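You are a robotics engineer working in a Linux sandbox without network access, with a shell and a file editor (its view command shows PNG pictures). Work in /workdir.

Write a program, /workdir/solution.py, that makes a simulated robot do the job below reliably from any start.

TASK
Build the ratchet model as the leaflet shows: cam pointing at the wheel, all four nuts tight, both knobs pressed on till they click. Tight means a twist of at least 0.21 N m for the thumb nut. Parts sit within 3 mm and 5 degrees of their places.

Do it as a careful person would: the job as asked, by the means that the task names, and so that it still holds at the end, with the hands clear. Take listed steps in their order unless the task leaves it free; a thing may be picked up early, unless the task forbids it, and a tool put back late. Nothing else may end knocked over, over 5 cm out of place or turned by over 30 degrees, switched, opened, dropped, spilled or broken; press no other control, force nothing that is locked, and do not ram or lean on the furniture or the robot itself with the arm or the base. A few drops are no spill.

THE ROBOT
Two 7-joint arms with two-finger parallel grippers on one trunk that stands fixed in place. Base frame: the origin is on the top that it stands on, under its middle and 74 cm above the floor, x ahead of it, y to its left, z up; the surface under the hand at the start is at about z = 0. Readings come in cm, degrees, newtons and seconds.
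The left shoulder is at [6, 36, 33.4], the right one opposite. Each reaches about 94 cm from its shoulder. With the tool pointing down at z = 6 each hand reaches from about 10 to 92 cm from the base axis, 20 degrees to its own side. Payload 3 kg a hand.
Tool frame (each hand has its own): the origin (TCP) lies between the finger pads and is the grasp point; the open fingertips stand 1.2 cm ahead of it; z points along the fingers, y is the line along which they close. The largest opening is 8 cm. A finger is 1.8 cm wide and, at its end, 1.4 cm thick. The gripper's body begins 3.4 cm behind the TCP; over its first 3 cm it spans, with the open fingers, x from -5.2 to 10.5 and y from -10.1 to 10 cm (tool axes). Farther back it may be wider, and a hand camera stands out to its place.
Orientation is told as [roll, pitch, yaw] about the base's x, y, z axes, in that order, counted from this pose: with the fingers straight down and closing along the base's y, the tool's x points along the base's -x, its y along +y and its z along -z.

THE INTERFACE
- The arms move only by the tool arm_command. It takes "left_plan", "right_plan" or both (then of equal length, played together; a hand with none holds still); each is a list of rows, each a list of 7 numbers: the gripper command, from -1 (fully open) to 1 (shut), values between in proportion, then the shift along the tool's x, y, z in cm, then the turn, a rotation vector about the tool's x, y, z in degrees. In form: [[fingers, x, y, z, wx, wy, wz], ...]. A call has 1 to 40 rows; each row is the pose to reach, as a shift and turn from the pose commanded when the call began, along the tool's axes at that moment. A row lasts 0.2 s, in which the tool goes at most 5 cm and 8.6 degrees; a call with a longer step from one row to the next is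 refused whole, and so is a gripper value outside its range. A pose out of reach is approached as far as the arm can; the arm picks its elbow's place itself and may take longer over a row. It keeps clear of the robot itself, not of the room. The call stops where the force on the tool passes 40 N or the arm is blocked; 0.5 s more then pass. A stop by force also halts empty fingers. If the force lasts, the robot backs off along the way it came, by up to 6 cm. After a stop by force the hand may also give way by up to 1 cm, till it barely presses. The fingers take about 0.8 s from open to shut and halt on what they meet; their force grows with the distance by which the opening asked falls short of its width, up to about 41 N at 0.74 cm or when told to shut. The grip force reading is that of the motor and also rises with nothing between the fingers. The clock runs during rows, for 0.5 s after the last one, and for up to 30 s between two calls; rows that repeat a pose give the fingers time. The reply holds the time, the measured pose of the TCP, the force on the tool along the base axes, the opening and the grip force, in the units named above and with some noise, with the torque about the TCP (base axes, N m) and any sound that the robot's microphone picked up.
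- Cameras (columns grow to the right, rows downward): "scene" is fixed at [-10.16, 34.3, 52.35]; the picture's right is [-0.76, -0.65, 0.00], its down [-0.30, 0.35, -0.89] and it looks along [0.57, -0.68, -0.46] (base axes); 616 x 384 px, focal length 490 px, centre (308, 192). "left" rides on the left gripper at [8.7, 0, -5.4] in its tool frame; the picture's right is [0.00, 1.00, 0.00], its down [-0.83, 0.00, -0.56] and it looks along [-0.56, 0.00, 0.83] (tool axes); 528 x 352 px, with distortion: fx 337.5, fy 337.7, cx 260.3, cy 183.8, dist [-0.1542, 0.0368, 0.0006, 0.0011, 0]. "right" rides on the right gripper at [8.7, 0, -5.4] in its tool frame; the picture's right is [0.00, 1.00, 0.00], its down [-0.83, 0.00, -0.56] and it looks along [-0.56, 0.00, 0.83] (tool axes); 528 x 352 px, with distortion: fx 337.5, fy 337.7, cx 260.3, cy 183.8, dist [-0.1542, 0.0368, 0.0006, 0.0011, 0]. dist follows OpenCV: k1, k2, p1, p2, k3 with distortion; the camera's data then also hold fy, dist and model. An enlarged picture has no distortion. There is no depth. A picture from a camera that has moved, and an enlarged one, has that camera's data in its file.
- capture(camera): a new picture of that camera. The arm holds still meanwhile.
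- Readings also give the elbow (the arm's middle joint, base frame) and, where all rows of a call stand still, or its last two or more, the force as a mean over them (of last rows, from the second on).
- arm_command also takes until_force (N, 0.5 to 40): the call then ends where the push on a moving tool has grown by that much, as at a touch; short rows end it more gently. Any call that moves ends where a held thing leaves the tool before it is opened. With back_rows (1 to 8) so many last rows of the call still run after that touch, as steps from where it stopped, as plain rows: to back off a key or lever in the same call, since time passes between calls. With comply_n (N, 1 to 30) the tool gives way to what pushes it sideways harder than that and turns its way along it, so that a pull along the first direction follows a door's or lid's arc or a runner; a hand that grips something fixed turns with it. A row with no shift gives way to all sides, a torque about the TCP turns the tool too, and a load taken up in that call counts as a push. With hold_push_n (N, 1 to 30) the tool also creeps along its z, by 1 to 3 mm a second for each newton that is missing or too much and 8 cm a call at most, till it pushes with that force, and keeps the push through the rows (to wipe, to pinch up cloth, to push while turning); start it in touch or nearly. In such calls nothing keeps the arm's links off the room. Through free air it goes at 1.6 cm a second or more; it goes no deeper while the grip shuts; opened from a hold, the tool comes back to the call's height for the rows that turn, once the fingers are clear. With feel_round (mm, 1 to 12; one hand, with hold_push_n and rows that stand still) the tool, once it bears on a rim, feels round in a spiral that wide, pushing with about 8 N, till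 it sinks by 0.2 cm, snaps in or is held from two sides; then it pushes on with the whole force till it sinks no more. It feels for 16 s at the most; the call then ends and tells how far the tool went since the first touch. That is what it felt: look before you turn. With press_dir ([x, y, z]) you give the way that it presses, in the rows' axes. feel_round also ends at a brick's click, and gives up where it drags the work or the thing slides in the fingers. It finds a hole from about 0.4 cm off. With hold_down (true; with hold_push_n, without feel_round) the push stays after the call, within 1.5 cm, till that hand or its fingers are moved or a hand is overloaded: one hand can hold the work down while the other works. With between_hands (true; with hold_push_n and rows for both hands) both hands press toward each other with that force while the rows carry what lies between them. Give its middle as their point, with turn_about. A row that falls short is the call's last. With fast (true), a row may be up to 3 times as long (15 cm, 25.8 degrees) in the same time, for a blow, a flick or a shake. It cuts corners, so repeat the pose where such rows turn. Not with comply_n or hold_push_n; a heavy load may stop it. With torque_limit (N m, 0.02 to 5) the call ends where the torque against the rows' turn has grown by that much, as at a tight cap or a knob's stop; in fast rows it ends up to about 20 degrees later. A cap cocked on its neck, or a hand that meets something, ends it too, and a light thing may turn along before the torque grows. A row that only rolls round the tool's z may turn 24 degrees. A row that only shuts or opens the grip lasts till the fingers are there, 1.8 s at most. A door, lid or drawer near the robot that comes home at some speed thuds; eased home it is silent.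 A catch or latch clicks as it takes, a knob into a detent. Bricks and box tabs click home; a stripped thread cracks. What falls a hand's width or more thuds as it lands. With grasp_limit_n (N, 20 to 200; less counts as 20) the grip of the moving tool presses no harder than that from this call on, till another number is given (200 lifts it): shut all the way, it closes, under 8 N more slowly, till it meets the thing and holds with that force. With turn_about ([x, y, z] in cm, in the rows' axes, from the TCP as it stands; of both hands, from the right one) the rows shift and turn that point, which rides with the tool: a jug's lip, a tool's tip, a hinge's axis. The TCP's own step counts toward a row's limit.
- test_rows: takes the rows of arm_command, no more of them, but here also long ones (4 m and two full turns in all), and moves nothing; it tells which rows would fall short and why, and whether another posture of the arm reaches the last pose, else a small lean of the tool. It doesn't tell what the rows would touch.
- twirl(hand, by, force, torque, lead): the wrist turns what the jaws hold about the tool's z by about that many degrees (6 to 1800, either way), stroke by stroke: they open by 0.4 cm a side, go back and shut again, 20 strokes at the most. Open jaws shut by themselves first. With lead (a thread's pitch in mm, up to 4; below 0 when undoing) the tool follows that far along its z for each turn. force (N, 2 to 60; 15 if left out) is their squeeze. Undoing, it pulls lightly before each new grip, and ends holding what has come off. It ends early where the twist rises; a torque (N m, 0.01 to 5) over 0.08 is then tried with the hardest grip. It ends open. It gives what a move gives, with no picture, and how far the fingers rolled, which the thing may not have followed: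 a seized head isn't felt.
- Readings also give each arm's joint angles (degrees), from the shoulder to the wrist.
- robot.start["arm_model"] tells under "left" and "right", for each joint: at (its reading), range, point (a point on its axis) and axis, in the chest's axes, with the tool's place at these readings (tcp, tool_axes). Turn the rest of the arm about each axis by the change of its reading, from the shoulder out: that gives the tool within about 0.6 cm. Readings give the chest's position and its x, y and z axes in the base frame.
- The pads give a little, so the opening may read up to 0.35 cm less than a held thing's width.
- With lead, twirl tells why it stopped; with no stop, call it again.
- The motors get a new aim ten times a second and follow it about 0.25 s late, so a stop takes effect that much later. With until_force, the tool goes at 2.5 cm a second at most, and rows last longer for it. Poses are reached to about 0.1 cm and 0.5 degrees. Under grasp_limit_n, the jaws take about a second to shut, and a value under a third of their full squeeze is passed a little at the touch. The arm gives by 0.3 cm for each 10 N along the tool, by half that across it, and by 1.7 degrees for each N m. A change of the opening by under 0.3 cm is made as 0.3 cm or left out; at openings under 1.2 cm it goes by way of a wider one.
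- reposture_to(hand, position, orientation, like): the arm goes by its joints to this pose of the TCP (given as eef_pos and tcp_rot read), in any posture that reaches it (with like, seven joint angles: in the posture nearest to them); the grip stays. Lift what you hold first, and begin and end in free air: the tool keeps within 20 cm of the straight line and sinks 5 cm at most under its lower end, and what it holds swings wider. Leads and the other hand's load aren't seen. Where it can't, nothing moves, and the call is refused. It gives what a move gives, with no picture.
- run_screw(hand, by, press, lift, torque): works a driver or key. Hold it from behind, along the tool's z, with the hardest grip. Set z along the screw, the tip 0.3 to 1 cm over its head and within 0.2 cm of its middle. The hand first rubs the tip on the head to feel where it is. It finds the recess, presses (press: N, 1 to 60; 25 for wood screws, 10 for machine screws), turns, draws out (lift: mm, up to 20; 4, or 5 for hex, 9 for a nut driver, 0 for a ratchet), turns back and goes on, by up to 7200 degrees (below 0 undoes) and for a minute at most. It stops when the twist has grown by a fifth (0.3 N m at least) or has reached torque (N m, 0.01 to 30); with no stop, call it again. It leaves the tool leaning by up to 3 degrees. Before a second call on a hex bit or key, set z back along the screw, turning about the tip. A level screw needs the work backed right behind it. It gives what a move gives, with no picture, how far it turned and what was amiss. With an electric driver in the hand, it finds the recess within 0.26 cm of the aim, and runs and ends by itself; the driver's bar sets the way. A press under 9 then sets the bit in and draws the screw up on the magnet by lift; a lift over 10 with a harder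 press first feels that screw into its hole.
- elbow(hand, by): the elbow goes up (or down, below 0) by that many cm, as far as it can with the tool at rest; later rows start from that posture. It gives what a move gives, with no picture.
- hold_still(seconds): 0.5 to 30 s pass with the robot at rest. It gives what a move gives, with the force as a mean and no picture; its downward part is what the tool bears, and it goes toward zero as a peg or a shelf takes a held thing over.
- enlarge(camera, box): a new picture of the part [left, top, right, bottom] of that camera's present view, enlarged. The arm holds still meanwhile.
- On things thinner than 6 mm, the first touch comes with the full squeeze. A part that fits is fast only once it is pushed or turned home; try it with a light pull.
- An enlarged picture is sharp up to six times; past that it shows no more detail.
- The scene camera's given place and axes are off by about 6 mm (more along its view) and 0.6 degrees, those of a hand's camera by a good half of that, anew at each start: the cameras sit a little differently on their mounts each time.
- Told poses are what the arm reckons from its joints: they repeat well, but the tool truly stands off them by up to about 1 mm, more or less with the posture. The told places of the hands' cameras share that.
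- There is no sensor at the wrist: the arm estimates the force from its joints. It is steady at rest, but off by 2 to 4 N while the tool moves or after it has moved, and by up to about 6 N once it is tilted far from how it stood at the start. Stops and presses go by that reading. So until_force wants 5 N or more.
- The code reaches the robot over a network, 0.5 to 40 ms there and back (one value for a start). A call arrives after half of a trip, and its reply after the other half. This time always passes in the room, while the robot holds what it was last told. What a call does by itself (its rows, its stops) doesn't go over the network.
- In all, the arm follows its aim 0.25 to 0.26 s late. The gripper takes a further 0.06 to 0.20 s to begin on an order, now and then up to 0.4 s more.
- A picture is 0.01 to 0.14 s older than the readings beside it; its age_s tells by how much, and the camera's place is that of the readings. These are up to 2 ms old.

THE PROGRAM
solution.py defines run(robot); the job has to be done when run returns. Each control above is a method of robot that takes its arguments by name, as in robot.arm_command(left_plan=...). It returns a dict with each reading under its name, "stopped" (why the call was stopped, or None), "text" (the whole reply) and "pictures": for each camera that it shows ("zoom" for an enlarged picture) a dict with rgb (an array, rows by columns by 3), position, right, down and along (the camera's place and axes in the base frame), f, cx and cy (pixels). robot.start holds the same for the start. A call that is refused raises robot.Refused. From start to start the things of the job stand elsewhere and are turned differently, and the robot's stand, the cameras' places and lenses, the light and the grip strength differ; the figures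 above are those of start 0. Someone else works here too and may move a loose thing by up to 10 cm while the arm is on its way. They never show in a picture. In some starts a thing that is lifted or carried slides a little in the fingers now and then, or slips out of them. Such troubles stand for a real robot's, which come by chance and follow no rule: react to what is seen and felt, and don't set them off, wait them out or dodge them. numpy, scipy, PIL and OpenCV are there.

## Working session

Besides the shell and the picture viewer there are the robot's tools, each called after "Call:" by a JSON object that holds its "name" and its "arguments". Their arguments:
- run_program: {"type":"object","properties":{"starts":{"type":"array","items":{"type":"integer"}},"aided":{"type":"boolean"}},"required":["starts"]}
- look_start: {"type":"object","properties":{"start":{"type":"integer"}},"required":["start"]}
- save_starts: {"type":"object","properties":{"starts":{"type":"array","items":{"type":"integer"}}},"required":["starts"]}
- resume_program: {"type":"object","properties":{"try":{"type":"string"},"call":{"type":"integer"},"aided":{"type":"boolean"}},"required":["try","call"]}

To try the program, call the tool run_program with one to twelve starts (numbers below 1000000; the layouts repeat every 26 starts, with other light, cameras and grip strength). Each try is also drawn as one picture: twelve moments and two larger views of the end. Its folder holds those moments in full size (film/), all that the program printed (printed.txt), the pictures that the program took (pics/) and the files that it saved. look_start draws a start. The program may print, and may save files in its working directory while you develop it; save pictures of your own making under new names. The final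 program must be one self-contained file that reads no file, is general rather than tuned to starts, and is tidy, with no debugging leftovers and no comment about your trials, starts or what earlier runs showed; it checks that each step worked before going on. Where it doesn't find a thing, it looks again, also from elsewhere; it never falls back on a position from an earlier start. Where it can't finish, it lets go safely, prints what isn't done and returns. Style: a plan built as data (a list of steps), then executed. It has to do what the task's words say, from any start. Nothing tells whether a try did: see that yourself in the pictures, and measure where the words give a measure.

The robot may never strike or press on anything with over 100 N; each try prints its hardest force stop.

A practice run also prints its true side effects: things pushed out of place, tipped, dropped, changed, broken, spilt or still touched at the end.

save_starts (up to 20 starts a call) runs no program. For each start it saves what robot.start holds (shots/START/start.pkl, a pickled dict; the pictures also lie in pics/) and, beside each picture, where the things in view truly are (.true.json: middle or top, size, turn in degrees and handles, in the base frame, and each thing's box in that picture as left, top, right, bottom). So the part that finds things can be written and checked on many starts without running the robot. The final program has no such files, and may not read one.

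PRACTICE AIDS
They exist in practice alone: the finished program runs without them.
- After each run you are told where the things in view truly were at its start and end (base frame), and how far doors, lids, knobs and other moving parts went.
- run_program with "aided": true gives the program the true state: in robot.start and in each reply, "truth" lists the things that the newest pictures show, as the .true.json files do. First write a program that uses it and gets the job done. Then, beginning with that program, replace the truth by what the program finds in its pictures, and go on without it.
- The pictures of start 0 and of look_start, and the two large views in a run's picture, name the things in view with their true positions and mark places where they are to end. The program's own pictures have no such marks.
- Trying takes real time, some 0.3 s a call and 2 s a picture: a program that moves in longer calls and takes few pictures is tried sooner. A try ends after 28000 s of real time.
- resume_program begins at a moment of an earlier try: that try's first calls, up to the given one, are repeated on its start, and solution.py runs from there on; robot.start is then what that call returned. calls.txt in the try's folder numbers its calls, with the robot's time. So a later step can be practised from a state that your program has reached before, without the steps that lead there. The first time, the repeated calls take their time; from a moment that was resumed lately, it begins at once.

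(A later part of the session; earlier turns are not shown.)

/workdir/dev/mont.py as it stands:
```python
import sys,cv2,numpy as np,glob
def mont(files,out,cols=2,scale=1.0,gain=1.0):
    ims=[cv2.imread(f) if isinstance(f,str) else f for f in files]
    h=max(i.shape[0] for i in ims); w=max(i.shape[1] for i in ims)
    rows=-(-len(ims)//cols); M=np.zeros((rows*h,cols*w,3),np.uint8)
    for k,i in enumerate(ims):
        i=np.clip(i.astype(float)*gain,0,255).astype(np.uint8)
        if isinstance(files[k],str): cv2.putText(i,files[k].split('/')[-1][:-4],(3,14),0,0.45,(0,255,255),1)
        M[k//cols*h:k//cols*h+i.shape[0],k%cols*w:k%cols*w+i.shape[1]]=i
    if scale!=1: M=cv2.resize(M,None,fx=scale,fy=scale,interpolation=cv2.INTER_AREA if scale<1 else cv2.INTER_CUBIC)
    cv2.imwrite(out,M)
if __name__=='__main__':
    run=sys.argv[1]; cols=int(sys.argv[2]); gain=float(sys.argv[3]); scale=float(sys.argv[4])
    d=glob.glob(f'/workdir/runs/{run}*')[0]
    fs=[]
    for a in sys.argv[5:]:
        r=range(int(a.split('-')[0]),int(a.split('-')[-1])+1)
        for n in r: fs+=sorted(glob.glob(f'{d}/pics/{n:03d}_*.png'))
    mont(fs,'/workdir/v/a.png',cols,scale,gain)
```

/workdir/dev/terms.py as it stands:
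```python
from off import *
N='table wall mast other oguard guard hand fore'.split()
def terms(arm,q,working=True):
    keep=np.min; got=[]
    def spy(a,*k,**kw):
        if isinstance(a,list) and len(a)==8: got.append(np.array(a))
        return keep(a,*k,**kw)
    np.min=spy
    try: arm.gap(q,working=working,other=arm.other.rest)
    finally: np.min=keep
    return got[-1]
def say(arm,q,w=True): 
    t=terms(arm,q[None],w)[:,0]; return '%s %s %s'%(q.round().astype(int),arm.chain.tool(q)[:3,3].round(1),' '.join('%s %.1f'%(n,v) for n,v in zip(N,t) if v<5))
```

```bash
cd /workdir; sed -n 330,600p src/9_job.py; cat dev/tail_log.py; cat dev/build.py
```

```text
        arm.failed.append(approach.tool)
        go_to(CARRY_HEIGHT - 1.5)
        go_to(place.entry + 0.7, until_force=10)
        self.check_hold()
        self.measure_base(views + [arm.camera.wide()])
        go_to(place.entry + 0.3, step=0.3)
        return seat, approach

    def lower(self, place, seat):
        """Let the load down its post, feeling for the way in if it comes to stand on the rim."""
        arm, thing = self.arm, self.arm.load
        goal = raised(self.base.frame @ seat, place.rest)
        rim = place.entry - goal[2, 3]
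        for force in (7, 10, 10, 12):
            arm.move(raised(goal, -0.25) @ inverse(arm.grip), step=0.3, until_force=force)
            height = thing.frame[2, 3] - goal[2, 3]
            if DEBUG: print('   down %.2f' % height, arm.force)
            if height < 0.15:
                return
            if force == 10 and height > rim - min(0.5, rim / 2):
                arm.play(np.zeros((3, 6)), hold_push_n=8, feel_round=3, press_dir=(-arm.tool[2, :3]).tolist())
                if thing.frame[2, 3] < goal[2, 3] + height - 0.15:
                    goal = pose((*thing.frame[:2, 3], goal[2, 3]), goal[:3, :3])
        if height > rim - min(0.7, rim / 2):
            raise Trouble(f"the {thing.kind.name} does not go onto its post")

    def put(self, place):
        """Fetch a part, put it on its post, and see that it sits well; if it does not, it counts as loose again."""
        thing = self.seated(place)
        if not thing:
            for neighbour in place.beside:
                self.put(neighbour)
            self.fetch(place)
            arm, thing = self.arm, self.arm.load
            seat, approach = self.bring(place)
            with suppress(Slipped):
                self.lower(place, seat)
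            arm.load, thing.seat = None, raised(seat, place.rest)
            self.scene.move_base(self.base.frame)
            arm.set_fingers(release_opening(thing.kind))
            arm.shift(approach.lift)
            arm.set_fingers(OPEN)
        try:
            error = self.measure_seated(thing)
        except Astray as trouble:
            trouble.thing.seat = None
            self.strayed.add(trouble.thing.kind)
            raise
        if DEBUG: print('   placed', error[[0, 1, 2, 5]].round(2))
        if error[2] > 0.4 or (thing.kind.closing and abs(error[5]) > 3.5):
            thing.frame, thing.seat = thing.frame @ screw(error), None
            raise Trouble(f"the {thing.kind.name} does not sit well")

    def mean_twist(self):
        """The twist against the hand as it rolls on in small steps."""
        readings = []
        for _ in range(TEST_ROLL // 3):
            self.arm.roll(3)
            readings.append(self.arm.twist)
        if DEBUG: print('   twists %.3f' % np.mean(readings), np.round(readings, 2))
        return np.mean(readings)

    def tighten(self, place):
        """Screw a nut down stroke by stroke, until it holds against the hardest grip and the fingers slide round it."""
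        nut = self.seated(place)
        planner = Planner(self.room, nut)
        options = [(option, arm) for arm in self.arms if (option := planner.sweep(arm))]
        if not options:
            raise Trouble("there is no room to turn the nut")
        (_, approach, stroke), arm = min(options, key=lambda pair: pair[0][0] + 25 * self.arms.index(pair[1]))
        grip = inverse(nut.frame) @ approach.tool
        self.come_over(arm, approach)
        self.measure_base([arm.camera.wide()])
        if not self.descend(approach, nut.frame @ grip):
            raise Astray(self.base, "is in the hand's way")
        idle = self.mean_twist()
        arm.roll(-TEST_ROLL)
        to_go = (nut.seat[2, 3] - place.seat[2, 3]) / THREAD_LEAD
        while to_go > -1800:
            arm.move(nut.frame @ grip, step=0.3)
            start = arm.joints[6]
            arm.set_fingers(0)
            if abs(arm.width - NUT.width) > 0.4:
                raise Astray(self.base, "has no nut between the fingers")
            if to_go < -OVERTURN and self.mean_twist() - idle > TIGHT_TWIST:
                break
            roll = min(stroke - (arm.joints[6] - start), max(to_go + OVERTURN + 20, 180 if to_go < -OVERTURN else 0))
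            arm.roll(roll, 0.1 + np.clip(to_go, 0, roll) * THREAD_LEAD, torque_limit=0.8)
            to_go -= max(arm.joints[6] - start, 20)
            nut.seat = pose(place.seat[:3, 3] + (0, 0, max(to_go, 0) * THREAD_LEAD), nut.seat[:3, :3])
            self.scene.move_base(self.base.frame)
            if DEBUG: print('   stroke %.0f/%.0f togo %.0f z %.2f' % (arm.joints[6] - start, stroke, to_go, arm.tool[2, 3]), arm.force, arm.twist)
            arm.set_fingers(approach.opening)
            arm.roll(start - arm.joints[6], -0.1)
        else:
            raise Trouble("the nut does not come tight")
        arm.set_fingers(approach.opening)
        arm.shift(approach.lift + (0, 0, place.rest))
        arm.set_fingers(OPEN)
        error = self.measure_seated(nut)
        if DEBUG: print('   nut home', error[[0, 1, 2]].round(2))
        if error[2] > 0.3:
            nut.seat = raised(nut.seat, error[2])
            raise Trouble("the nut is not down on the cover")

    def press(self, place):
        """Press a knob down its shaft with shut fingers until it clicks."""
        knob = self.seated(place)
        planner, top = Planner(self.room, knob), pose((0, 0, place.kind.height + FINGERTIP), FINGERS_DOWN)
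        tools = [frame @ top for frame in turned_round(place.kind, knob.frame)]
        arm, approach = self.first_approach(planner, tools, 0, 3.0)
        grip = inverse(knob.frame) @ approach.tool
        self.come_over(arm, approach)
        self.measure_base([arm.camera.wide()])
        arm.move(raised(knob.frame @ grip, 0.5), until_force=10)
        clicked = False
        for force in (28, 33):
            reply = arm.move(raised(knob.frame @ grip, -1.8), step=0.08, until_force=force)
            clicked = "snap" in reply["text"] or "click" in reply["text"]
            if DEBUG: print('   pressed', clicked, arm.force, (arm.tool - knob.frame @ grip)[:3, 3].round(2))
            arm.move(raised(knob.frame @ grip, 0.5))
            if clicked:
                break
        arm.move(pose(approach.lift) @ knob.frame @ grip)
        if not clicked:
            raise Trouble(f"the {knob.kind.name} did not click")
        knob.seat = pose(place.seat[:3, 3], knob.seat[:3, :3])

    def aim(self, cam_place, knob_place):
        """See that the cam still points at the wheel; if not, turn it back by its knob."""
        cam, knob = self.seated(cam_place), self.seated(knob_place)
        for _ in range(5):
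            self.room.update()
            error = self.measure_seated(cam, overhead=True)[5]
            if DEBUG: print('   cam off by %.1f' % error)
            if abs(error) < 2:
                return
            grip, planner = grip_for(knob.kind, 0, 0), Planner(self.room, knob)
            tools = [frame @ grip for frame in turned_round(knob.kind, knob.frame)]
            arm, approach = self.first_approach(planner, tools, knob.kind.width + 0.8, 4.0)
            grip = inverse(knob.frame) @ approach.tool
            self.come_over(arm, approach)
            self.measure_base([arm.camera.wide()])
            if not self.descend(approach, knob.frame @ grip):
                raise Astray(self.base, "is in the hand's way")
            arm.set_fingers(0)
            arm.roll(error)
            arm.set_fingers(approach.opening)
            arm.shift(approach.lift)
            arm.set_fingers(OPEN)
        raise Trouble("the cam does not point at the wheel")

    def withdraw(self):
        self.room.update()
        for arm in (self.arm, self.arm.other):
            arm.travel(arm.rest)

    # ------------------------------------------------------------ when something goes wrong

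    def back_off(self):
        """Let go of what is not carried, rise from the work, and put any load back where it came from."""
        arm = self.arm
        if not arm.load and arm.fingers == 1 and arm.width > 0.3:
            arm.set_fingers(arm.width + 0.7)
        with suppress(Trouble):
            lowest = arm.load.frame[2, 3] if arm.load else arm.tool[2, 3] - 2
            if lowest < CARRY_HEIGHT:
                arm.move(raised(arm.tool, CARRY_HEIGHT - lowest))
        return [self.set_down(self.origin)] if arm.load else []

    def recover(self, trouble):
        """Back off and bring what is known of the table up to date."""
        if isinstance(trouble, Refusal):
            self.arm.failed.append(self.target)
        doubted, scene = self.back_off(), self.scene
        if not self.arm.camera.calibrated:
            self.use(self.arms[0])
        if not self.arm.camera.calibrated:
            return
        thing = getattr(trouble, "thing", None)
        self.arm.set_fingers(OPEN)
        if thing and thing.kind is not BASE and thing.seat is None:
            doubted.append(thing)
            if thing.kind.falls and (isinstance(trouble, Slipped) or thing.kind in self.strayed):
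                scene.fallen.add(thing.kind)
            self.strayed.add(thing.kind)
        else:
            scene.find_base(scene.look_over(self.arm.camera, self.base.frame[:3, 3]))
        for thing in set(doubted):
            scene.find_again(self.arm.camera, thing)

    def attempt(self, step):
        """Carry out a step, with several tries; returns the last trouble if it could not be done."""
        trouble = None
        for arm in self.arms:
            arm.failed = []
        for _ in range(TRIES):
            try:
                if trouble:
                    self.recover(trouble)
                step.action(self, *step.arguments)
                return None
            except Trouble as error:
                print(f"{step.words}: {error}")
                trouble = error
        return trouble


# ---------------------------------------------------------------- the plan

@dataclass
class Step:
    words: str
    action: object
    arguments: tuple = ()


def first(items):
    return next(iter(items), None)


def putting(place, where):
    return Step(f"put the {place.kind.name} {where}", Builder.put, (place,))


STATIONS = [(32, 42, 34, 40), (34, 70, 36, 70), (22, 55, 14, 55), (26, 18, 18, 14), (52, 15, 56, 11)]
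STUD_TOP = FACE + 5.7
PAWLS = (Place(GREEN_PAWL, upright(*PAWL_PINS[0], FACE), FACE + 2.2), Place(RED_PAWL, upright(*PAWL_PINS[1], FACE), FACE + 2.2))
CAM_PLACE = Place(CAM, upright(*CAM_PIN, FACE), FACE + 2.2, beside=PAWLS)
NUTS = [Place(NUT, upright(*stud, 5.88), STUD_TOP, rest=0.74) for stud in STUDS]
KNOBS = [Place(YELLOW_KNOB, upright(*CAM_PIN, 6.1), FACE + 5.8, rest=0.18),
         Place(PURPLE_KNOB, upright(*MAIN_POST, 6.1), FACE + 6.0, rest=0.18)]
PLAN = [
    Step("find the parts", Builder.survey),
    Step("make room for the works", Builder.make_room, (ROOM_FOR_WORKS,)),
    putting(Place(BUSH, upright(*MAIN_POST, FACE), FACE + 2.8), "on the main post"),
    putting(Place(WHEEL, upright(*MAIN_POST, FACE + 1.0), FACE + 2.8), "on the bush"),
    *(putting(place, "on its pin") for place in PAWLS),
    putting(CAM_PLACE, "between the pawls, pointing at the wheel"),
    putting(Place(BLOCK, upright(1.8, 5.2, FACE), FACE + 1.6, beside=PAWLS[:1]), "beside the green pawl"),
    putting(Place(BLOCK, upright(1.8, -5.2, FACE, 180), FACE + 1.6, beside=PAWLS[1:]), "beside the red pawl"),
    Step("make room for the spacers", Builder.make_room, (ROOM_FOR_SPACERS,)),
    *(putting(Place(SPACER, upright(*stud, FACE), STUD_TOP), f"on stud {n}") for n, stud in enumerate(STUDS, 1)),
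    putting(Place(COVER, upright(0, 0, FACE + 3.8), FACE + 6.0), "on the spacers"),
    Step("make room for the nuts", Builder.make_room, (ROOM_FOR_NUTS,)),
    *(step for n, place in enumerate(NUTS, 1)
      for step in (putting(place, f"on stud {n}"), Step(f"tighten nut {n}", Builder.tighten, (place,)))),
    *(step for place in KNOBS
      for step in (putting(place, "on its shaft"), Step(f"press the {place.kind.name} on", Builder.press, (place,)))),
    Step("see that the cam points at the wheel", Builder.aim, (CAM_PLACE, KNOBS[0])),
    Step("take the hands clear", Builder.withdraw),
]


def run(robot):
    builder = Builder(robot)
    for number, step in enumerate(PLAN):
        if builder.attempt(step):
            with suppress(Trouble):
                builder.back_off()
                builder.withdraw()
            print("Not done: " + "; ".join(step.words for step in PLAN[number:]) + ".")
            return
    print("The ratchet model is built.")
import os,pickle,time,traceback,glob,copy,builtins
np.set_printoptions(suppress=True,precision=2,linewidth=200)
def pack(v):
    return dict(png=cv2.imencode('.jpg',v.rgb,[1,96])[1],tool=v.tool,opening=v.opening,joints=v.joints,other=v.other_joints,focal=v.focal,middle=v.middle,side=v.camera.arm.side,mount=v.camera.mount.copy(),tint=v.camera.tint)
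LOG=[]; B=None; CK=[]; CLOCK=[0]; TRUTH=[[]]; DBG=open('dbg.txt','w'); NOTES=[]
def print(*a):
    builtins.print('%4.0f'%CLOCK[0],*a,file=DBG,flush=True)
    if a and not str(a[0]).startswith((' ','=')): NOTES.append('%.0f %s'%(CLOCK[0],' '.join(map(str,a))))
WORD={'base':'base','bush':'bush','wheel':'wheel','green pawl':'green','red pawl':'red m','cam':'cam','spring block':'block','spacer':'spacer','cover':'model cover','thumb nut':'nut','yellow knob':'yellow k','purple knob':'purple'}
def true_of(kind,frame):
    c=[t for t in TRUTH[0] if WORD[kind.name] in t['name']]
    return min(c,key=lambda t:length(np.array(t['centre'])-frame[:3,3]),default=None)
def DEBUG(tag,views,kind,frame,matches):
    LOG.append(dict(tag=tag,clock=CLOCK[0],views=[pack(v) for v in (views[:1] if tag=='identify' else views)],kind=kind.name,frame=frame,things=[(t.kind.name,t.frame) for t in B.room.things],matches=[(m.kind.name,m.frame,m.support,m.shown,m.score) for m in matches if m],truth=TRUTH[0]))
    m=max(filter(None,matches),key=lambda m:m.score,default=None)
    if not m: return
    t=true_of(m.kind,m.frame)
    print('  ',len(LOG)-1,tag,m.kind.name,np.r_[m.frame[:3,3],yaw_of(m.frame)],'d',np.r_[(m.frame-frame)[:3,3],wrapped(yaw_of(m.frame)-yaw_of(frame))],'%.2f/%.2f'%(m.support,m.shown),'' if not t else 'T %s %s t%s'%(t['centre'],t['yaw'],t.get('tilt')))
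_read=Arm.read
def _r(self,reply):
    CLOCK[0]=reply['clock']
    if reply.get('stopped') and 'as much as was asked' not in reply['stopped']: print('   STOP',reply['stopped'][:110])
    if 'heard' in reply.get('text',''): print('   SOUND',reply['text'].split('heard')[1][:40].split('\n')[0])
    return _read(self,reply)
Arm.read=_r
_cut=Camera.cut
def _k(self,box):
    reply=self.arm.robot.enlarge(camera=self.arm.side,box=[int(e) for e in box]); TRUTH[0]=reply.get('truth',[]); return View(reply['pictures']['zoom'],self)
Camera.cut=_k
_take=Builder.take
def _t(self,w):
    print('  take',w.thing.kind.name,w.arm.side,'lean %.0f lift %s cost %.0f/%.0f'%((180-tilt_of(w.take.tool))*np.sign(w.take.tool[2,0]),w.take.lift,w.take.cost,w.put.cost),'ROUGH'*w.rough); _take(self,w)
Builder.take=_t
def state(B):
    return dict(things=[(t.kind.name,t.frame,t.support,t.seat) for t in B.room.things],walls=list(B.room.walls),fixtures=B.room.fixtures,cams=[(a.camera.mount,a.camera.tint,a.camera.calibrated) for a in B.arms],
      data=[{k:v for k,v in a.camera.data.items() if k!='rgb'} for a in B.arms],joints=B.arms[0].joints.copy(),fingers=[a.fingers for a in B.arms],clock=CLOCK[0],arm=B.arms.index(B.arm))
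def checkpoint(i):
    B.arms[0].call('hold_still',seconds=0.55); CK.append(dict(step=i,**state(B))); print('== step',i,PLAN[i].words if i<len(PLAN) else '')
def restore(robot):
    for f in sorted(glob.glob('/workdir/runs/*/ckpt.pkl'))[::-1]:
        if f.split('start')[-1].split('/')[0]!=os.getcwd().split('start')[-1]: continue
        for c in sorted(pickle.load(open(f,'rb')),key=lambda c:abs(c['clock']-robot.start['clock'])):
            if abs(c['clock']-robot.start['clock'])<2+.03*c['clock'] and length(Chain('right').tool(c['joints'])[:3,3]-robot.start['right_eef_pos'])<1.5:
                print('restored',f[14:17],c['step'],c['clock'],robot.start['clock'])
                robot.start['pictures']={s:dict(d,rgb=np.zeros((352,528,3),'u1')) for s,d in zip(('right','left'),c['data'])}
                B=Builder(robot); KN={k.name:k for k in KINDS}; B.arm=B.arms[c['arm']]
                B.room.things=[Thing(KN[n],f,s,seat) for n,f,s,seat in c['things']]; B.room.walls=c['walls']; B.room.fixtures=c['fixtures']
                for a,cam,fi in zip(B.arms,c['cams'],c['fingers']): a.camera.mount,a.camera.tint,a.camera.calibrated=cam; a.fingers=fi
                B.room.update(); return B,c['step']
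    raise SystemExit('no checkpoint %s %s'%(robot.start['clock'],robot.start['right_eef_pos']))
def dump():
    if B.scene.stations: pickle.dump([[pack(v) for v in g] for g in B.scene.stations],open('survey.pkl','wb'))
    pickle.dump(dict(log=LOG,**state(B)),open('log.pkl','wb')); pickle.dump(CK,open('ckpt.pkl','wb'))
def run(robot):
    global B
    t=time.time(); i=0
    if robot.start['clock']>0: B,i=restore(robot)
    else: B=Builder(robot)
    try:
        for i in range(i,min(len(PLAN),int(globals().get('LAST',99)))):
            if i: checkpoint(i)
            if B.attempt(PLAN[i]): print('GAVE UP',i); break
            if i==0 and B.scene.missing(): print('missing',[k.name for k in B.scene.missing()])
        else: print('DONE')
    except Exception: print(traceback.format_exc()[-420:])
    print('real %.0fs'%(time.time()-t)); dump(); builtins.print(' | '.join(NOTES)[-900:])
_swing=Arm.swing
def _s(self,a,b):
    try: _swing(self,a,b)
    except Trouble as e:
        if 'stopped on its way' in str(e) and not getattr(e,'seen',0):
            e.seen=1; print('   LEG',self.side,a.round(),b.round(),'at',self.joints.round(),'tool',self.tool[:3,3],'F',self.force,'gap %.1f'%self.gap(self.joints[None])[0],'other',self.other.joints.round())
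        raise
Arm.swing=_s
import sys,glob
# usage: build.py [extra tail file]; without: the final program
src=''.join(open(f).read() for f in sorted(glob.glob('/workdir/src/[0-9]*.py')))
open('/workdir/dev/lib.py','w').write(src+'DEBUG=None\n')
for t in sys.argv[1:]: src+='\n\n'+open(t).read()
open('/workdir/solution.py','w').write(src)
```

```bash
cd /workdir; cat dev/off.py dev/ed.py dev/study.py; for s in 13 11 18; do echo ==== $s; tail -n 25 runs/061_start$s/dbg.txt | cut -c1-220; done; cat runs/061_start18/printed.txt | tail -5; tail -5 runs/061_start18/calls.txt | cut -c1-250
```

```text
import os,sys,time,pickle,glob,json,re; sys.path.insert(0,'/workdir/dev')
from lib import *
from mont import mont
np.set_printoptions(precision=2,suppress=True,linewidth=170)
class Obj: pass
def world(s):
    r=Obj(); r.start=pickle.load(open(f'/workdir/shots/{s%26}/start.pkl','rb')); r.Refused=RuntimeError
    room=Room(); R=Arm(r,'right',room); L=Arm(r,'left',room); R.other,L.other=L,R
    return room,{'right':Camera(R),'left':Camera(L)}
def unpack(d,cams):
    v=View.__new__(View); v.camera=cams[d['side']]; v.tool=d['tool']; v.opening=d['opening']; v.joints=d['joints']; v.other_joints=d['other']
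    v.rgb=cv2.imdecode(d['png'],1); v.size=np.array(v.rgb.shape[1::-1]); v.focal=d['focal']; v.middle=d['middle']
    return v
def survey(s):
    f=sorted(glob.glob(f'/workdir/runs/*_start{s}/survey.pkl'))[-1]
    room,cams=world(s)
    return room,cams,[[unpack(d,cams) for d in g] for g in pickle.load(open(f,'rb'))]
def bgr(v,gain=1): return np.clip(v.rgb[:,:,::-1]*float(gain),0,255).astype('u1').copy()
def truth(s):
    seen={}
    for f in glob.glob(f'/workdir/shots/{s%26}/pics/*.true.json'):
        d=json.load(open(f))
        for t in (d if isinstance(d,list) else d.get('things',d)): seen[(t['name'],tuple(t['centre']))]=t
    return list(seen.values())
def overlay(v,kind,frame,others=(),gain=1.3,k=1,reach=0.1):
    im=bgr(v,gain)
    if k!=1: im=cv2.resize(im,None,fx=k,fy=k,interpolation=cv2.INTER_CUBIC)
    e=find_edges(v,kind,frame,others,reach)
    if len(e.points)==0: return im
    ok=e.strong&(np.abs(e.misses(frame))<np.hypot(.05,1.2*e.scales))
    for (u,w),o in zip((v.project(carry(frame,e.points))+.5)*k-.5,ok): cv2.circle(im,(int(round(u)),int(round(w))),1,(0,255,0) if o else (0,0,255),-1)
    return im
KN={k.name:k for k in KINDS}
def lastrun(s): return sorted(glob.glob(f'/workdir/runs/*_start{s}'))[-1]
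def mapimg(s,D):
    room,cams,G=survey(s); top=0;n=0
    for g in G:
        a,seen=flatten(g,lambda v:v.smooth,MAP); top=top+a*seen[...,None]; n=n+seen
    im=np.clip(top/np.maximum(n,1)[...,None]*1.3,0,255)[...,::-1].astype('u1').copy()
    f=D['fixtures']>0; im[f]=im[f]*0.6+np.array([0,0,90])
    for nrm,o in D['walls']: im[np.abs(MAP[...,:2]@nrm-o)<.2]=(0,255,255)
    for name,fr,*_ in D["things"]:
        for p in KN[name].prisms:
            cv2.polylines(im,[np.int32(cell_of(carry(fr,p.corners([0])))[:,::-1]*16)],True,(255,255,0),1,shift=4)
    return im[::-1,::-1].copy()
def loadlog(s):
    D=pickle.load(open((s if isinstance(s,str) else lastrun(s))+'/log.pkl','rb')); return D
def logviews(l,s=0):
    room,cams=world(s); vs=[unpack(d,cams) for d in l['views']]
    vs[0].camera.mount=l['views'][0]['mount'].copy(); vs[0].camera.tint=l['views'][0]['tint']; return vs
def logover(l,i=-1,gain=1.3):
    vs=logviews(l); m=max(l['matches'],key=lambda m:m[4]) if l['matches'] else (l['kind'],l['frame'],0,0)
    oth=[Thing(KN[n],f) for n,f in l['things'] if not (n==m[0] and apart(f,m[1])<1.5)]
    im=overlay(vs[i],KN[m[0]],m[1],oth,gain); cv2.putText(im,'%s %s %.2f'%(l['tag'],m[0],m[2]),(3,14),0,.5,(0,255,255),1); return im
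def builder(run,step=None):
    d=rundir(run); s=int(d.split('start')[-1])
    c=loadlog(d) if step is None else [c for c in pickle.load(open(d+'/ckpt.pkl','rb')) if c['step']==step][0]
    r=Obj(); r.start=pickle.load(open(f'/workdir/shots/{s%26}/start.pkl','rb')); r.Refused=RuntimeError
    B=Builder(r); B.room.things=[Thing(KN[n],f,s,seat) for n,f,s,seat in c['things']]; B.room.walls=c['walls']; B.room.fixtures=c['fixtures']
    for a in B.arms: a.joints=a.rest.copy()
    B.room.update(); return B
def rundir(run): return '/workdir/runs/'+run if os.path.isdir('/workdir/runs/'+run) else sorted(glob.glob('/workdir/runs/%s*'%run))[-1]
def sub(f,a,b,n=1):
    f='/workdir/'+f; s=open(f).read(); assert s.count(a)>=1,(f,a); assert n==0 or s.count(a)==n,(f,a,s.count(a)); open(f,'w').write(s.replace(a,b))
def between(f,a,b,new):
    f='/workdir/'+f; s=open(f).read(); assert s.count(a)==1,(f,a,s.count(a)); i=s.index(a); j=s.index(b,i) if b else len(s); open(f,'w').write(s[:i]+new+s[j:])
from terms import *
EXTRA={0:[('cover',42.5,-17,-90)],10:[('cover',42.5,13,-90)],6:[('red pawl',18.8,-69.0,82)],11:[('cam',14.9,14.8,-45)],12:[('cam',28.8,5.2,-55)],14:[('spring block',14.3,-47.6,143)],20:[('spring block',24.95,-80.9,-43)]}
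def setup(s):
    c=pickle.load(open(f'/workdir/v/map{s}.pkl','rb'))
    r=Obj(); r.start=pickle.load(open(f'/workdir/shots/{s%26}/start.pkl','rb')); r.Refused=RuntimeError
    B=Builder(r); B.room.things=[Thing(KN[n],f,su) for n,f,su,_ in c['things']]; B.room.walls=c['walls']; B.room.fixtures=c['fixtures']
    for n,x,y,a in EXTRA.get(s,[]):
        if KN[n] in B.scene.missing(): B.room.things.append(Thing(KN[n],upright(x,y,0,a)))
    for a in B.arms: a.joints=a.rest.copy()
    B.room.update(); return B
def tag(w):
    l=180-tilt_of(w.take.tool); l*=np.sign(w.take.tool[2,0]+1e-9)
    return '%s%.0f%s'%(w.arm.side[0],l,'~'*w.rough+'_'*int(w.take.lift[2]<8)+'/'*int(length(w.take.lift[:2])>1))
def study(s):
    B=setup(s); out=[]; t0=time.time()
    def goto(arm,q,what):
        B.room.update([arm.load]); arm.other.joints=arm.other.rest.copy(); t=time.time()
        try: arm.route(q)
        except Trouble: out.append('\n   !path(%s) %s -> %s\n'%(what,say(arm,arm.joints,False),say(arm,q,False)))
        if time.time()-t>4: out.append('slow(%s %.0f)'%(what,time.time()-t))
        arm.joints=q.copy(); B.arm=arm
    def take(w):
        goto(w.arm,w.take.hover,'take '+w.thing.kind.name[:4]); w.arm.load,w.arm.grip=w.thing,inverse(w.thing.frame)@w.take.tool; w.arm.grip=inverse(w.arm.grip)
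        goto(w.arm,w.put.hover,'put '+w.thing.kind.name[:4]); w.arm.load=None; w.thing.frame=levelled(w.put.tool@w.arm.grip)
        if 180-tilt_of(w.take.tool)>25 or w.arm.side=='left' or w.take.lift[2]<8 or length(w.take.lift[:2])>1: out.append('%s:%s'%(w.thing.kind.name[:3],tag(w)))
        B.last=w.thing
    def relay(w): out.append('>'+w.thing.kind.name[:3]+'~'*w.rough); take(w); w.thing.frame[2,3]=0
    def draw(h):
        goto(h.arm,h.take.hover,'haul'); n=round(length(h.shift)); out.append('H%d'%n); B.scene.move_base(drawn_along(B.base.frame,h.post,h.shift/length(h.shift),n)[-1])
    B.take,B.relay,B.draw_base=take,relay,draw; B.scene.find=lambda *a:0
    for i,step in enumerate(PLAN):
        try:
            if step.action is Builder.make_room: B.make_room(*step.arguments)
            if step.action is Builder.put:
                p=step.arguments[0]; B.fetch(p); B.last.seat=raised(p.seat,p.rest); B.scene.move_base(B.base.frame)
            if step.action is Builder.tighten:
                pl=Planner(B.room,B.seated(step.arguments[0])); o=[x for a in B.arms if (x:=pl.sweep(a))]
                if not o or max(x[2] for x in o)<150: out.append('!sweep%s'%[int(x[2]) for x in o])
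        except Trouble as e: out.append('!%d %s'%(i,e)); break
    return '%d (%.0fs) '%(s,time.time()-t0)+' '.join(out)
if __name__=='__main__':
    from multiprocessing import Pool
    for l in Pool(2).imap(study,[int(a) for a in sys.argv[1:]] or range(26)): print(l,flush=True)
==== 13
1087    211 base base [ 37.71 -37.22  -0.     1.47] d [ 0.05 -0.04 -0.02 -0.23] 0.96/0.40 T [37.7, -37.1, 3.7] 1.0 t0
1087    212 placed thumb nut [ 46.85 -42.98   5.85  93.77] d [-0.01  0.   -0.03  2.3 ] 0.95/1.00 T [46.8, -42.9, 6.6] -118.0 t0
1087    nut home [ 0.    0.01 -0.03]
1088 == step 20 put the thumb nut on stud 3
1128    213 base base [ 37.73 -37.09  -0.03   1.5 ] d [ 0.02  0.13 -0.02  0.03] 1.00/0.38 T [37.7, -37.1, 3.7] 1.0 t0
1139    drawn [-9.6  4.8 -7.3] 0.74 [ 0.4 -2.9  0.6]
1151    214 findbase base [ 38.42 -39.02   0.06   7.69] d [-0.5  -0.28  0.06 -1.  ] 0.91/0.30 T [38.3, -39.0, 3.7] 8.0 t0
1151    base turned -1.0 more than thought
1151 put the thumb nut on stud 3: no way was found to bring the thumb nut to its place
1182    215 findbase base [ 38.44 -39.02   0.07   7.68] d [ 0.02 -0.    0.   -0.01] 0.91/0.30 T [38.3, -39.0, 3.7] 8.0 t0
1182 put the thumb nut on stud 3: no way was found to bring the thumb nut to its place
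1210    216 findbase base [ 38.44 -39.02   0.07   7.68] d [ 0. -0.  0.  0.] 0.91/0.30 T [38.3, -39.0, 3.7] 8.0 t0
1210 put the thumb nut on stud 3: no way was found to bring the thumb nut to its place
1243    217 findbase base [ 38.44 -39.02   0.07   7.69] d [-0.    0.   -0.    0.01] 0.91/0.30 T [38.3, -39.0, 3.7] 8.0 t0
1243 put the thumb nut on stud 3: no way was found to bring the thumb nut to its place
1276    218 findbase base [ 38.44 -39.02   0.07   7.69] d [ 0. -0.  0. -0.] 0.91/0.30 T [38.3, -39.0, 3.7] 8.0 t0
1276 put the thumb nut on stud 3: no way was found to bring the thumb nut to its place
1310    219 findbase base [ 38.44 -39.02   0.07   7.69] d [-0.    0.   -0.01 -0.  ] 0.91/0.30 T [38.3, -39.0, 3.7] 8.0 t0
1310 put the thumb nut on stud 3: no way was found to bring the thumb nut to its place
1343    220 findbase base [ 38.44 -39.02   0.07   7.69] d [-0.  0.  0. -0.] 0.91/0.30 T [38.3, -39.0, 3.7] 8.0 t0
1343 put the thumb nut on stud 3: no way was found to bring the thumb nut to its place
1376    221 findbase base [ 38.44 -39.02   0.07   7.68] d [ 0. -0. -0. -0.] 0.91/0.30 T [38.3, -39.0, 3.7] 8.0 t0
1376 put the thumb nut on stud 3: no way was found to bring the thumb nut to its place
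1376 GAVE UP 20
1376 real 1280s
==== 11
 254 put the bush on the main post: reposture_to was refused: it found no way there; nothing moved
 262    65 findbase base [ 32.55 -16.92   0.04 -90.01] d [ 0.1   0.02 -0.02 -0.03] 1.00/0.32 T [32.5, -17.0, 3.7] -90.0 t0
 262   take green pawl right lean 4 lift [0. 0. 5.] cost 97/20 ROUGH
 277 put the bush on the main post: reposture_to was refused: it found no way there; nothing moved
 283    66 findbase base [ 32.49 -17.05   0.02 -89.95] d [-0.05 -0.12 -0.02  0.07] 1.00/0.33 T [32.5, -17.0, 3.7] -90.0 t0
 283   take green pawl right lean 6 lift [0. 0. 5.] cost 104/27 ROUGH
 297 put the bush on the main post: reposture_to was refused: it found no way there; nothing moved
 304    67 findbase base [ 32.54 -17.01   0.05 -89.96] d [ 0.05  0.04  0.03 -0.01] 1.00/0.33 T [32.5, -17.0, 3.7] -90.0 t0
 304   take green pawl right lean -7 lift [0. 0. 5.] cost 105/9 ROUGH
 319 put the bush on the main post: reposture_to was refused: it found no way there; nothing moved
 321    STOP stopped in row 3 (right hand): the arm was blocked (forearm on something outside); the commanded pose is now t
 321    STOP stopped in row 3 (right hand): the arm was blocked (forearm on something outside); the commanded pose is now t
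 327    68 findbase base [ 32.44 -16.95   0.07 -90.02] d [-0.1   0.05  0.02 -0.06] 1.00/0.32 T [32.5, -17.0, 3.7] -90.0 t0
 327   take green pawl right lean -11 lift [0. 0. 5.] cost 117/23 ROUGH
 347    69 hover green pawl [ 18.15 -46.8   -0.01 111.87] d [-0.1  -0.06 -0.01 -0.11] 1.00/1.00 T [18.9, -48.9, 1.1] 111.0 t0
 352    width 1.17 25.0
 382    70 identify green pawl [ 53.43 -44.81   0.01 128.14] d [-0.16 -0.17  0.01  8.14] 0.95/0.70 T [54.8, -46.6, 1.1] 127.0 t0
 382    73 identify wheel [ 59.73 -45.24  -0.    -0.93] d [-0.86  0.39 -0.   -0.93] 0.08/0.83 T [16.4, -8.5, 2.5] -53.0 t0
 382 put the bush on the main post: no way was found to bring the bush to its place
 392    74 findbase base [ 32.5  -16.93   0.07 -89.98] d [ 0.05  0.02 -0.    0.03] 1.00/0.34 T [32.5, -17.0, 3.7] -90.0 t0
 392 put the bush on the main post: no way was found to bring the bush to its place
 400    75 findbase base [ 32.5  -16.93   0.07 -89.98] d [-0. -0. -0. -0.] 1.00/0.34 T [32.5, -17.0, 3.7] -90.0 t0
 400 put the bush on the main post: no way was found to bring the bush to its place
 400 GAVE UP 2
 400 real 500s
==== 18
  92    width 2.51 40.8
 108   take purple knob right lean 0 lift [ 0.   0.  10.5] cost 11/10 
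 114    55 hover purple knob [ 42.96 -29.31  -0.01 -15.62] d [ 0.    0.01 -0.01 -6.02] 0.72/1.00 
 120    56 grasp purple knob [ 42.99 -29.31  -0.05  -8.7 ] d [ 0.04 -0.   -0.04  0.9 ] 0.76/0.82 
 123    width 3.53 40.0
 172    57 calibrate base [ 30.   -36.8    0.   -92.43] d [0.   0.02 0.   0.17] 1.00/0.89 T [30.0, -36.8, 3.7] -93.0 t0
 180    58 base base [ 30.01 -36.81   0.01 -92.45] d [ 0.02 -0.01  0.01 -0.01] 1.00/0.77 T [30.0, -36.8, 3.7] -93.0 t0
 191    drawn [ -1.4  -0.6 -16.4] 1.16 [2.6 0.  0.3]
 195    drawn [ -0.1   0.5 -15. ] 1.19 [5.  0.  0.3]
 204    59 findbase base [  33.92  -36.42    0.03 -110.3 ] d [-0.25  0.21  0.03 -4.48] 1.00/0.34 T [33.9, -36.5, 3.7] -110.0 t0
 204    base turned -4.0 more than thought
 207 == step 2 put the bush on the main post
 207   take red pawl right lean 0 lift [0. 0. 5.] cost 57/15 
 235    60 hover red pawl [ 15.47 -59.95  -0.02 125.07] d [ 0.04 -0.05 -0.02  0.45] 0.92/1.00 T [16.7, -61.7, 1.1] 126.0 t0
 239    61 grasp red pawl [ 15.47 -59.94  -0.02 125.14] d [0.   0.01 0.   0.06] 0.90/1.00 T [16.7, -61.7, 1.1] 126.0 t0
 242    width 1.91 40.6
 265 put the bush on the main post: no way was found to bring the bush to its place
 280    62 findbase base [  33.84  -36.52    0.11 -110.46] d [-0.08 -0.1   0.08 -0.16] 1.00/0.34 T [33.9, -36.5, 3.7] -110.0 t0
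 280   take bush right lean 53 lift [ 0.   0.  10.5] cost 74/21 ROUGH
 290    63 hover bush [ 14.48 -44.42  -0.    -0.88] d [-0.07  0.02 -0.   -4.18] 0.94/0.93 T [14.5, -44.4, 0.5] 23.0 t0
 296 put the bush on the main post: the bush is not where it was
 302    64 identify bush [ 14.51 -44.44  -0.     0.73] d [ 0.08 -0.04 -0.    0.73] 1.00/0.94 T [14.5, -44.4, 0.5] 23.0 t0
 302    65 identify wheel [ 19.71 -34.4    0.     0.  ] d [ 0.08 -0.4   0.    0.  ] 0.00/1.00 T [7.9, -11.6, 2.5] -177.0 t0
 302 put the bush on the main post: no way was found to bring the bush to its place
 313    66 findbase base [  33.88  -36.45    0.11 -110.37] d [ 0.04  0.06 -0.    0.09] 1.00/0.33 T [33.9, -36.5, 3.7] -110.0 t0
257 313.0 s hold_still
258 313.1 s enlarge
259 313.1 s enlarge
260 313.1 s enlarge
261 313.1 s enlarge
```

```bash
cd /workdir; grep -h -B1 -A1 -E "STOP|LEG" runs/061_start*/dbg.txt | grep -E "STOP|LEG" | sed -E 's/^ *[0-9]+ +//' | sed -E 's/[0-9.]+/N/g' | cut -c1-110 | sort | uniq -c | sort -rn | head -20
```

```text
     36 STOP stopped in row N (right hand): the force on the tool passed its limit at N N (the readings are from after
     26 STOP stopped in row N (right hand): it sank and bears again, or is held from two sides; the commanded pose is 
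     10 STOP stopped in row N (right hand): the arm was blocked (arm near the robot's body); the commanded pose is now
      6 STOP stopped in row N (left hand): the force on the tool passed its limit at N N (the readings are from after 
      6 STOP stopped (right hand): the held thing left the tool; the commanded pose is now the measured one
      4 STOP stopped in row N (right hand): the torque grew by the amount asked; the commanded pose is now the measure
      4 STOP stopped in row N (right hand): the held thing left the tool; the commanded pose is now the measured one
      2 STOP stopped in row N (right hand): the arm was blocked (forearm on something outside); the commanded pose is 
      2 STOP stopped in row N (left hand): the held thing left the tool; the commanded pose is now the measured one
      2 STOP stopped (left hand): the held thing left the tool; the commanded pose is now the measured one
```

```bash
cd /workdir; for f in runs/061_start*/dbg.txt; do echo "== $f"; grep -B3 -A2 -E "passed its limit|arm was blocked" $f | uniq | cut -c1-175 | sed -E 's/stopped in row/row/; s/the force on the tool passed its limit/FORCE/; s/\(the readings are.*//; s/; the commanded.*//; s/ d \[[^]]*\]//' | awk '!s[$0]++' ; done | head -150
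```

```text
== runs/061_start1/dbg.txt
== runs/061_start10/dbg.txt
1351    stroke 258/281 togo 575 z 7.66 [-3.2 -3.9  2.8] 0.05
1361    stroke 257/281 togo 319 z 7.57 [-3.9 -2.   2.6] -0.15
1372    stroke 256/281 togo 63 z 7.48 [ 0.4 -2.2  2.4] 0.26
1380    STOP row 6 (right hand): FORCE at 40 N 
1380    stroke 83/281 togo -21 z 7.50 [-0.1  0.6 -1.4] 0.28
1388    stroke 109/281 togo -130 z 7.48 [-1.2 -2.1  2.4] 0.28
--
1517    stroke 274/305 togo 756 z 7.75 [-2.3 -1.   1.6] -0.03
1528    stroke 273/305 togo 483 z 7.62 [-0.8 -1.1  0.5] 0.05
1538    stroke 274/305 togo 209 z 7.56 [ 3.2 -1.3  3.4] 0.17
1548    STOP row 8 (right hand): FORCE at 40 N 
1548    stroke 129/305 togo 80 z 7.49 [-0.1  1.2 -0.7] 0.17
1557    stroke 198/305 togo -117 z 7.40 [ 1.1 -3.8  3.3] 0.22
1774    stroke 268/302 togo 790 z 7.68 [-0.6 -1.   4.4] -0.1
1784    stroke 268/302 togo 522 z 7.52 [-0.2  0.5  2. ] -0.11
1794    stroke 268/302 togo 254 z 7.52 [-1.4  2.5  4.3] -0.1
1805    STOP row 11 (left hand): FORCE at 40 N 
1805    stroke 178/302 togo 76 z 7.51 [-0.9 -1.2  1.6] -0.27
1815    stroke 189/302 togo -113 z 7.50 [-0.3 -2.1  6.9] 0.21
2009    stroke 243/299 togo 881 z 7.74 [-0.7 -3.1  3.4] 0.02
2020    stroke 246/299 togo 635 z 7.66 [-1.  -3.3  3.9] 0.07
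2032    stroke 241/299 togo 394 z 7.57 [-0.4 -2.5  3.3] 0.04
2043    STOP row 12 (right hand): FORCE at 40 N 
2043    stroke 161/299 togo 233 z 7.52 [-1.2  0.9 -1.9] 0.03
2055    stroke 254/299 togo -21 z 7.42 [-0.9 -2.4  5.3] 0.3
== runs/061_start11/dbg.txt
 304    67 findbase base [ 32.54 -17.01   0.05 -89.96] 1.00/0.33 T [32.5, -17.0, 3.7] -90.0 t0
 304   take green pawl right lean -7 lift [0. 0. 5.] cost 105/9 ROUGH
 319 put the bush on the main post: reposture_to was refused: it found no way there; nothing moved
 321    STOP row 3 (right hand): the arm was blocked (forearm on something outside)
 327    68 findbase base [ 32.44 -16.95   0.07 -90.02] 1.00/0.32 T [32.5, -17.0, 3.7] -90.0 t0
 327   take green pawl right lean -11 lift [0. 0. 5.] cost 117/23 ROUGH
== runs/061_start13/dbg.txt
 451    138 grasp spacer [ 49.86 -29.39  -0.01 -25.05] 0.93/0.61 T [49.7, -29.4, 1.9] -15.0 t0
 454    width 1.75 30.6
 477    139 base base [ 30.99 -40.01  -0.01  22.15] 1.00/0.31 T [30.9, -40.0, 3.7] 22.0 t0
 488    STOP row 23 (right hand): FORCE at 40 N 
 494    140 findbase base [ 32.78 -38.82   0.07  16.24] 1.00/0.31 T [32.8, -38.9, 3.7] 16.0 t0
 494    base turned 0.0 more than thought
--
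 770    195 hold thumb nut [  46.46  -30.86    7.96 -178.39] 0.94/0.66 T [46.4, -30.8, 8.8] -83.0 t1
 770    196 base base [ 37.69 -37.15  -0.01   1.89] 1.00/0.49 T [37.6, -37.1, 3.7] 2.0 t0
 772    down 0.47 [-1.6  0.   1.6]
 773    STOP row 4 (right hand): FORCE at 40 N 
 773    down -0.03 [-1.1 -0.7  0.6]
 777    197 base base [ 37.69 -37.16   0.     1.84] 1.00/0.67 T [37.6, -37.1, 3.7] 2.0 t0
 851    stroke 274/299 togo 758 z 7.68 [-5.3  1.5  3.9] -0.11
 861    stroke 272/299 togo 486 z 7.61 [-2.7  4.3  2.8] -0.09
 872    stroke 273/299 togo 213 z 7.59 [-4.   2.1  8.4] -0.08
 883    STOP row 13 (right hand): FORCE at 40 N 
 883    stroke 269/299 togo -56 z 7.43 [-2.2 -1.4  1.7] -0.01
 891    stroke 78/299 togo -134 z 7.45 [-2.1 -1.6  2.5] -0.05
 938    205 base base [ 37.68 -37.17  -0.02   1.87] 1.00/0.58 T [37.6, -37.1, 3.7] 2.0 t0
 940    206 hold thumb nut [ 46.92 -42.93   8.    91.93] 0.79/0.65 T [46.8, -42.9, 8.7] -91.0 t0
 940    207 base base [ 37.69 -37.17  -0.02   1.88] 1.00/0.59 T [37.6, -37.1, 3.7] 2.0 t0
 943    STOP row 6 (right hand): FORCE at 40 N 
 943    down 0.10 [-1.7 -0.4  1.7]
 947    208 base base [ 37.69 -37.19   0.     1.65] 1.00/0.55 T [37.6, -37.1, 3.7] 2.0 t0
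1027    stroke 245/272 togo 647 z 7.66 [-4.5  2.1  3.5] -0.08
1037    stroke 246/272 togo 401 z 7.59 [ 0.  -2.5  3.8] -0.15
1047    stroke 245/272 togo 156 z 7.51 [-1.  -2.6  2.6] 0.11
1056    STOP row 9 (right hand): FORCE at 40 N 
1056    stroke 152/272 togo 4 z 7.46 [-1.1 -0.3  1.3] 0.07
1063    stroke 132/272 togo -128 z 7.46 [0.8 1.4 3.2] 0.11
== runs/061_start16/dbg.txt
 804    stroke 280/302 togo 724 z 7.69 [-4.3 -1.   6.4] -0.06
 815    stroke 280/302 togo 444 z 7.67 [-1.6  1.   6.8] -0.1
 826    stroke 277/302 togo 167 z 7.53 [-5.  -0.9  6.8] 0.11
 838    STOP row 13 (right hand): FORCE at 40 N 
 838    stroke 240/302 togo -73 z 7.50 [ 2.3 -1.9  2.6] -0.07
 846    stroke 60/302 togo -134 z 7.51 [-1.4 -8.7  7.1] 0.45
== runs/061_start18/dbg.txt
== runs/061_start2/dbg.txt
1523    stroke 280/296 togo 718 z 7.70 [-1.5  0.   5.1] -0.1
1534    stroke 280/296 togo 438 z 7.52 [-0.2 -2.1  5.1] -0.03
1544    stroke 279/296 togo 159 z 7.44 [-0.5 -0.3  4.9] -0.05
1554    STOP row 9 (right hand): FORCE at 40 N 
1554    stroke 164/296 togo -5 z 7.43 [-1.3 -1.5 -1.5] -0.2
1562    stroke 126/296 togo -131 z 7.26 [ 0.4 -1.8  1.4] 0.2
== runs/061_start21/dbg.txt
1111    stroke 293/308 togo 657 z 7.69 [-0.5  0.8  5.8] 0.08
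1122    stroke 293/308 togo 364 z 7.61 [1.3 2.9 6.9] -0.08
1132    stroke 291/308 togo 73 z 7.50 [-1.1  1.1  6. ] -0.02
1143    STOP row 10 (right hand): FORCE at 40 N 
1143    stroke 201/308 togo -128 z 7.48 [0.  0.  1.6] -0.05
1164    twists 0.219 [0.14 0.29 0.31 0.42 0.14 0.22 0.17 0.29 0.26 0.29 0.2  0.2  0.02 0.13 0.08 0.15 0.27 0.2  0.24 0.36]
== runs/061_start25/dbg.txt
 527    138 base base [ 32.58 -40.41  -0.03 -89.78] 1.00/0.69 T [32.6, -40.4, 3.7] -90.0 t0
 529    139 hold spacer [  26.56  -31.4     7.96 -134.77] 0.98/0.64 T [26.5, -31.4, 9.9] -101.0 t0
 529    140 base base [ 32.59 -40.39  -0.04 -89.75] 1.00/0.69 T [32.6, -40.4, 3.7] -90.0 t0
 533    STOP row 12 (right hand): the arm was blocked (arm near the robot's body)
 533    down 3.06 [ 0.6 -0.3 -0.8]
 535    STOP row 5 (right hand): the arm was blocked (arm near the robot's body)
 535    down 2.17 [ 0.   0.5 -0.6]
 535    STOP row 2 (right hand): the arm was blocked (arm near the robot's body)
 535    down 2.09 [-3.2  0.8 -1.6]
 538    down 0.05 [-0.3 -0.4  0. ]
 540    STOP row 2 (right hand): the arm was blocked (arm near the robot's body)
 541    141 base base [ 32.59 -40.42  -0.04 -89.82] 1.00/0.27 T [32.6, -40.4, 3.7] -90.0 t0
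 541    142 placed spacer [  26.56  -31.44    1.63 -139.92] 0.99/0.73 T [26.5, -31.5, 3.5] -101.0 t0
--
 632    160 grasp purple knob [ 43.76 -30.87  -0.03  -3.71] 0.50/0.59 
 636    width 3.55 35.2
 656    161 base base [ 32.6  -40.43  -0.01 -89.81] 1.00/0.39 T [32.6, -40.4, 3.7] -90.0 t0
 664    STOP row 12 (right hand): FORCE at 40 N 
 670    162 findbase base [ 33.31 -40.09   0.04 -92.73] 0.91/0.33 T [33.3, -40.1, 3.7] -93.0 t0
 670    base turned -1.0 more than thought
1037    stroke 310/311 togo 581 z 7.69 [-2.6  1.7  3.9] 0.11
1048    stroke 310/311 togo 271 z 7.55 [0.6 6.  5.4] -0.03
1058    stroke 310/311 togo -39 z 7.41 [ 0.5  3.6 -0.3] 0.11
1067    STOP row 5 (right hand): FORCE at 40 N 
1067    stroke 73/311 togo -112 z 7.52 [ 0.7 -1.8 -0.5] 0.22
1074    stroke 28/311 togo -140 z 7.42 [-6.2  2.6 16.4] 0.04
== runs/061_start3/dbg.txt
 731 == step 12 put the spacer on stud 3
 731   take spacer right lean 12 lift [ 0.   0.  10.5] cost 58/28 
 740    141 hover spacer [ 24.32 -33.36  -0.     2.22] 0.89/1.00 T [24.5, -33.4, 1.9] 79.0 t0
 741    STOP row 2 (right hand): the arm was blocked (arm near the robot's body)
 743 put the spacer on stud 3: the right hand fell short
 752    142 findbase base [20.49 -7.37  0.06 66.37] 0.96/0.35 T [20.5, -7.3, 3.7] 66.0 t0
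--
1147    stroke 272/299 togo 768 z 7.65 [-0.2  0.3  2.9] 0.19
1157    stroke 270/299 togo 498 z 7.57 [-0.5 -0.6  4.9] 0.13
1168    stroke 269/299 togo 229 z 7.43 [-2.2 -4.1  7.1] 0.25
1179    STOP row 14 (right hand): FORCE at 40 N 
1179    stroke 256/299 togo -27 z 7.40 [ 1.2 -1.7  1.4] 0.33
1190    stroke 104/299 togo -131 z 7.43 [0.2 0.7 5. ] 0.62
1286    196 base base [20.46 -7.27  0.04 66.27] 0.98/0.62 T [20.5, -7.2, 3.7] 66.0 t0
1288    197 hold thumb nut [ 22.34 -18.03   8.06 -23.77] 0.86/0.60 T [22.2, -17.9, 8.7] -173.0 t0
1288    198 base base [20.46 -7.27  0.03 66.3 ] 0.97/0.63 T [20.5, -7.2, 3.7] 66.0 t0
1291    STOP row 5 (left hand): FORCE at 40 N 
1291    down 0.08 [ 2.2 -0.3 -0.8]
1295    199 base base [20.44 -7.28  0.05 66.24] 0.94/0.68 T [20.4, -7.2, 3.7] 66.0 t0
1384    stroke 263/296 togo 550 z 7.65 [-2.5  5.4  2.5] 0.13
1395    stroke 264/296 togo 286 z 7.44 [0.5 1.8 3.7] 0.06
1406    stroke 263/296 togo 23 z 7.53 [0.1 0.7 2.5] 0.33
1415    STOP row 3 (left hand): FORCE at 40 N 
1415    stroke 36/296 togo -12 z 7.54 [0.1 3.4 1.4] 0.27
1422    stroke 112/296 togo -124 z 7.42 [-2.4  0.4  0.9] 0.49
== runs/061_start5/dbg.txt
1500    stroke 304/305 togo 611 z 7.66 [ 0.3 -4.2  2.9] -0.2
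1510    stroke 302/305 togo 309 z 7.51 [-1.3 -2.6  5.9] -0.09
1520    stroke 301/305 togo 8 z 7.35 [ 0.5 -3.9  1.2] -0.21
1529    STOP row 7 (right hand): FORCE at 40 N 
1529    stroke 135/305 togo -127 z 7.43 [-0.3  0.5 -0.8] -0.13
1550    twists 0.035 [ 0.15  0.11  0.04  0.06  0.28  0.14  0.15  0.08 -0.01 -0.43  0.15  0.04  0.02 -0.06 -0.05  0.09  0.02  0.12 -0.05 -0.14]
== runs/061_start9/dbg.txt
 628 == step 15 make room for the nuts
```

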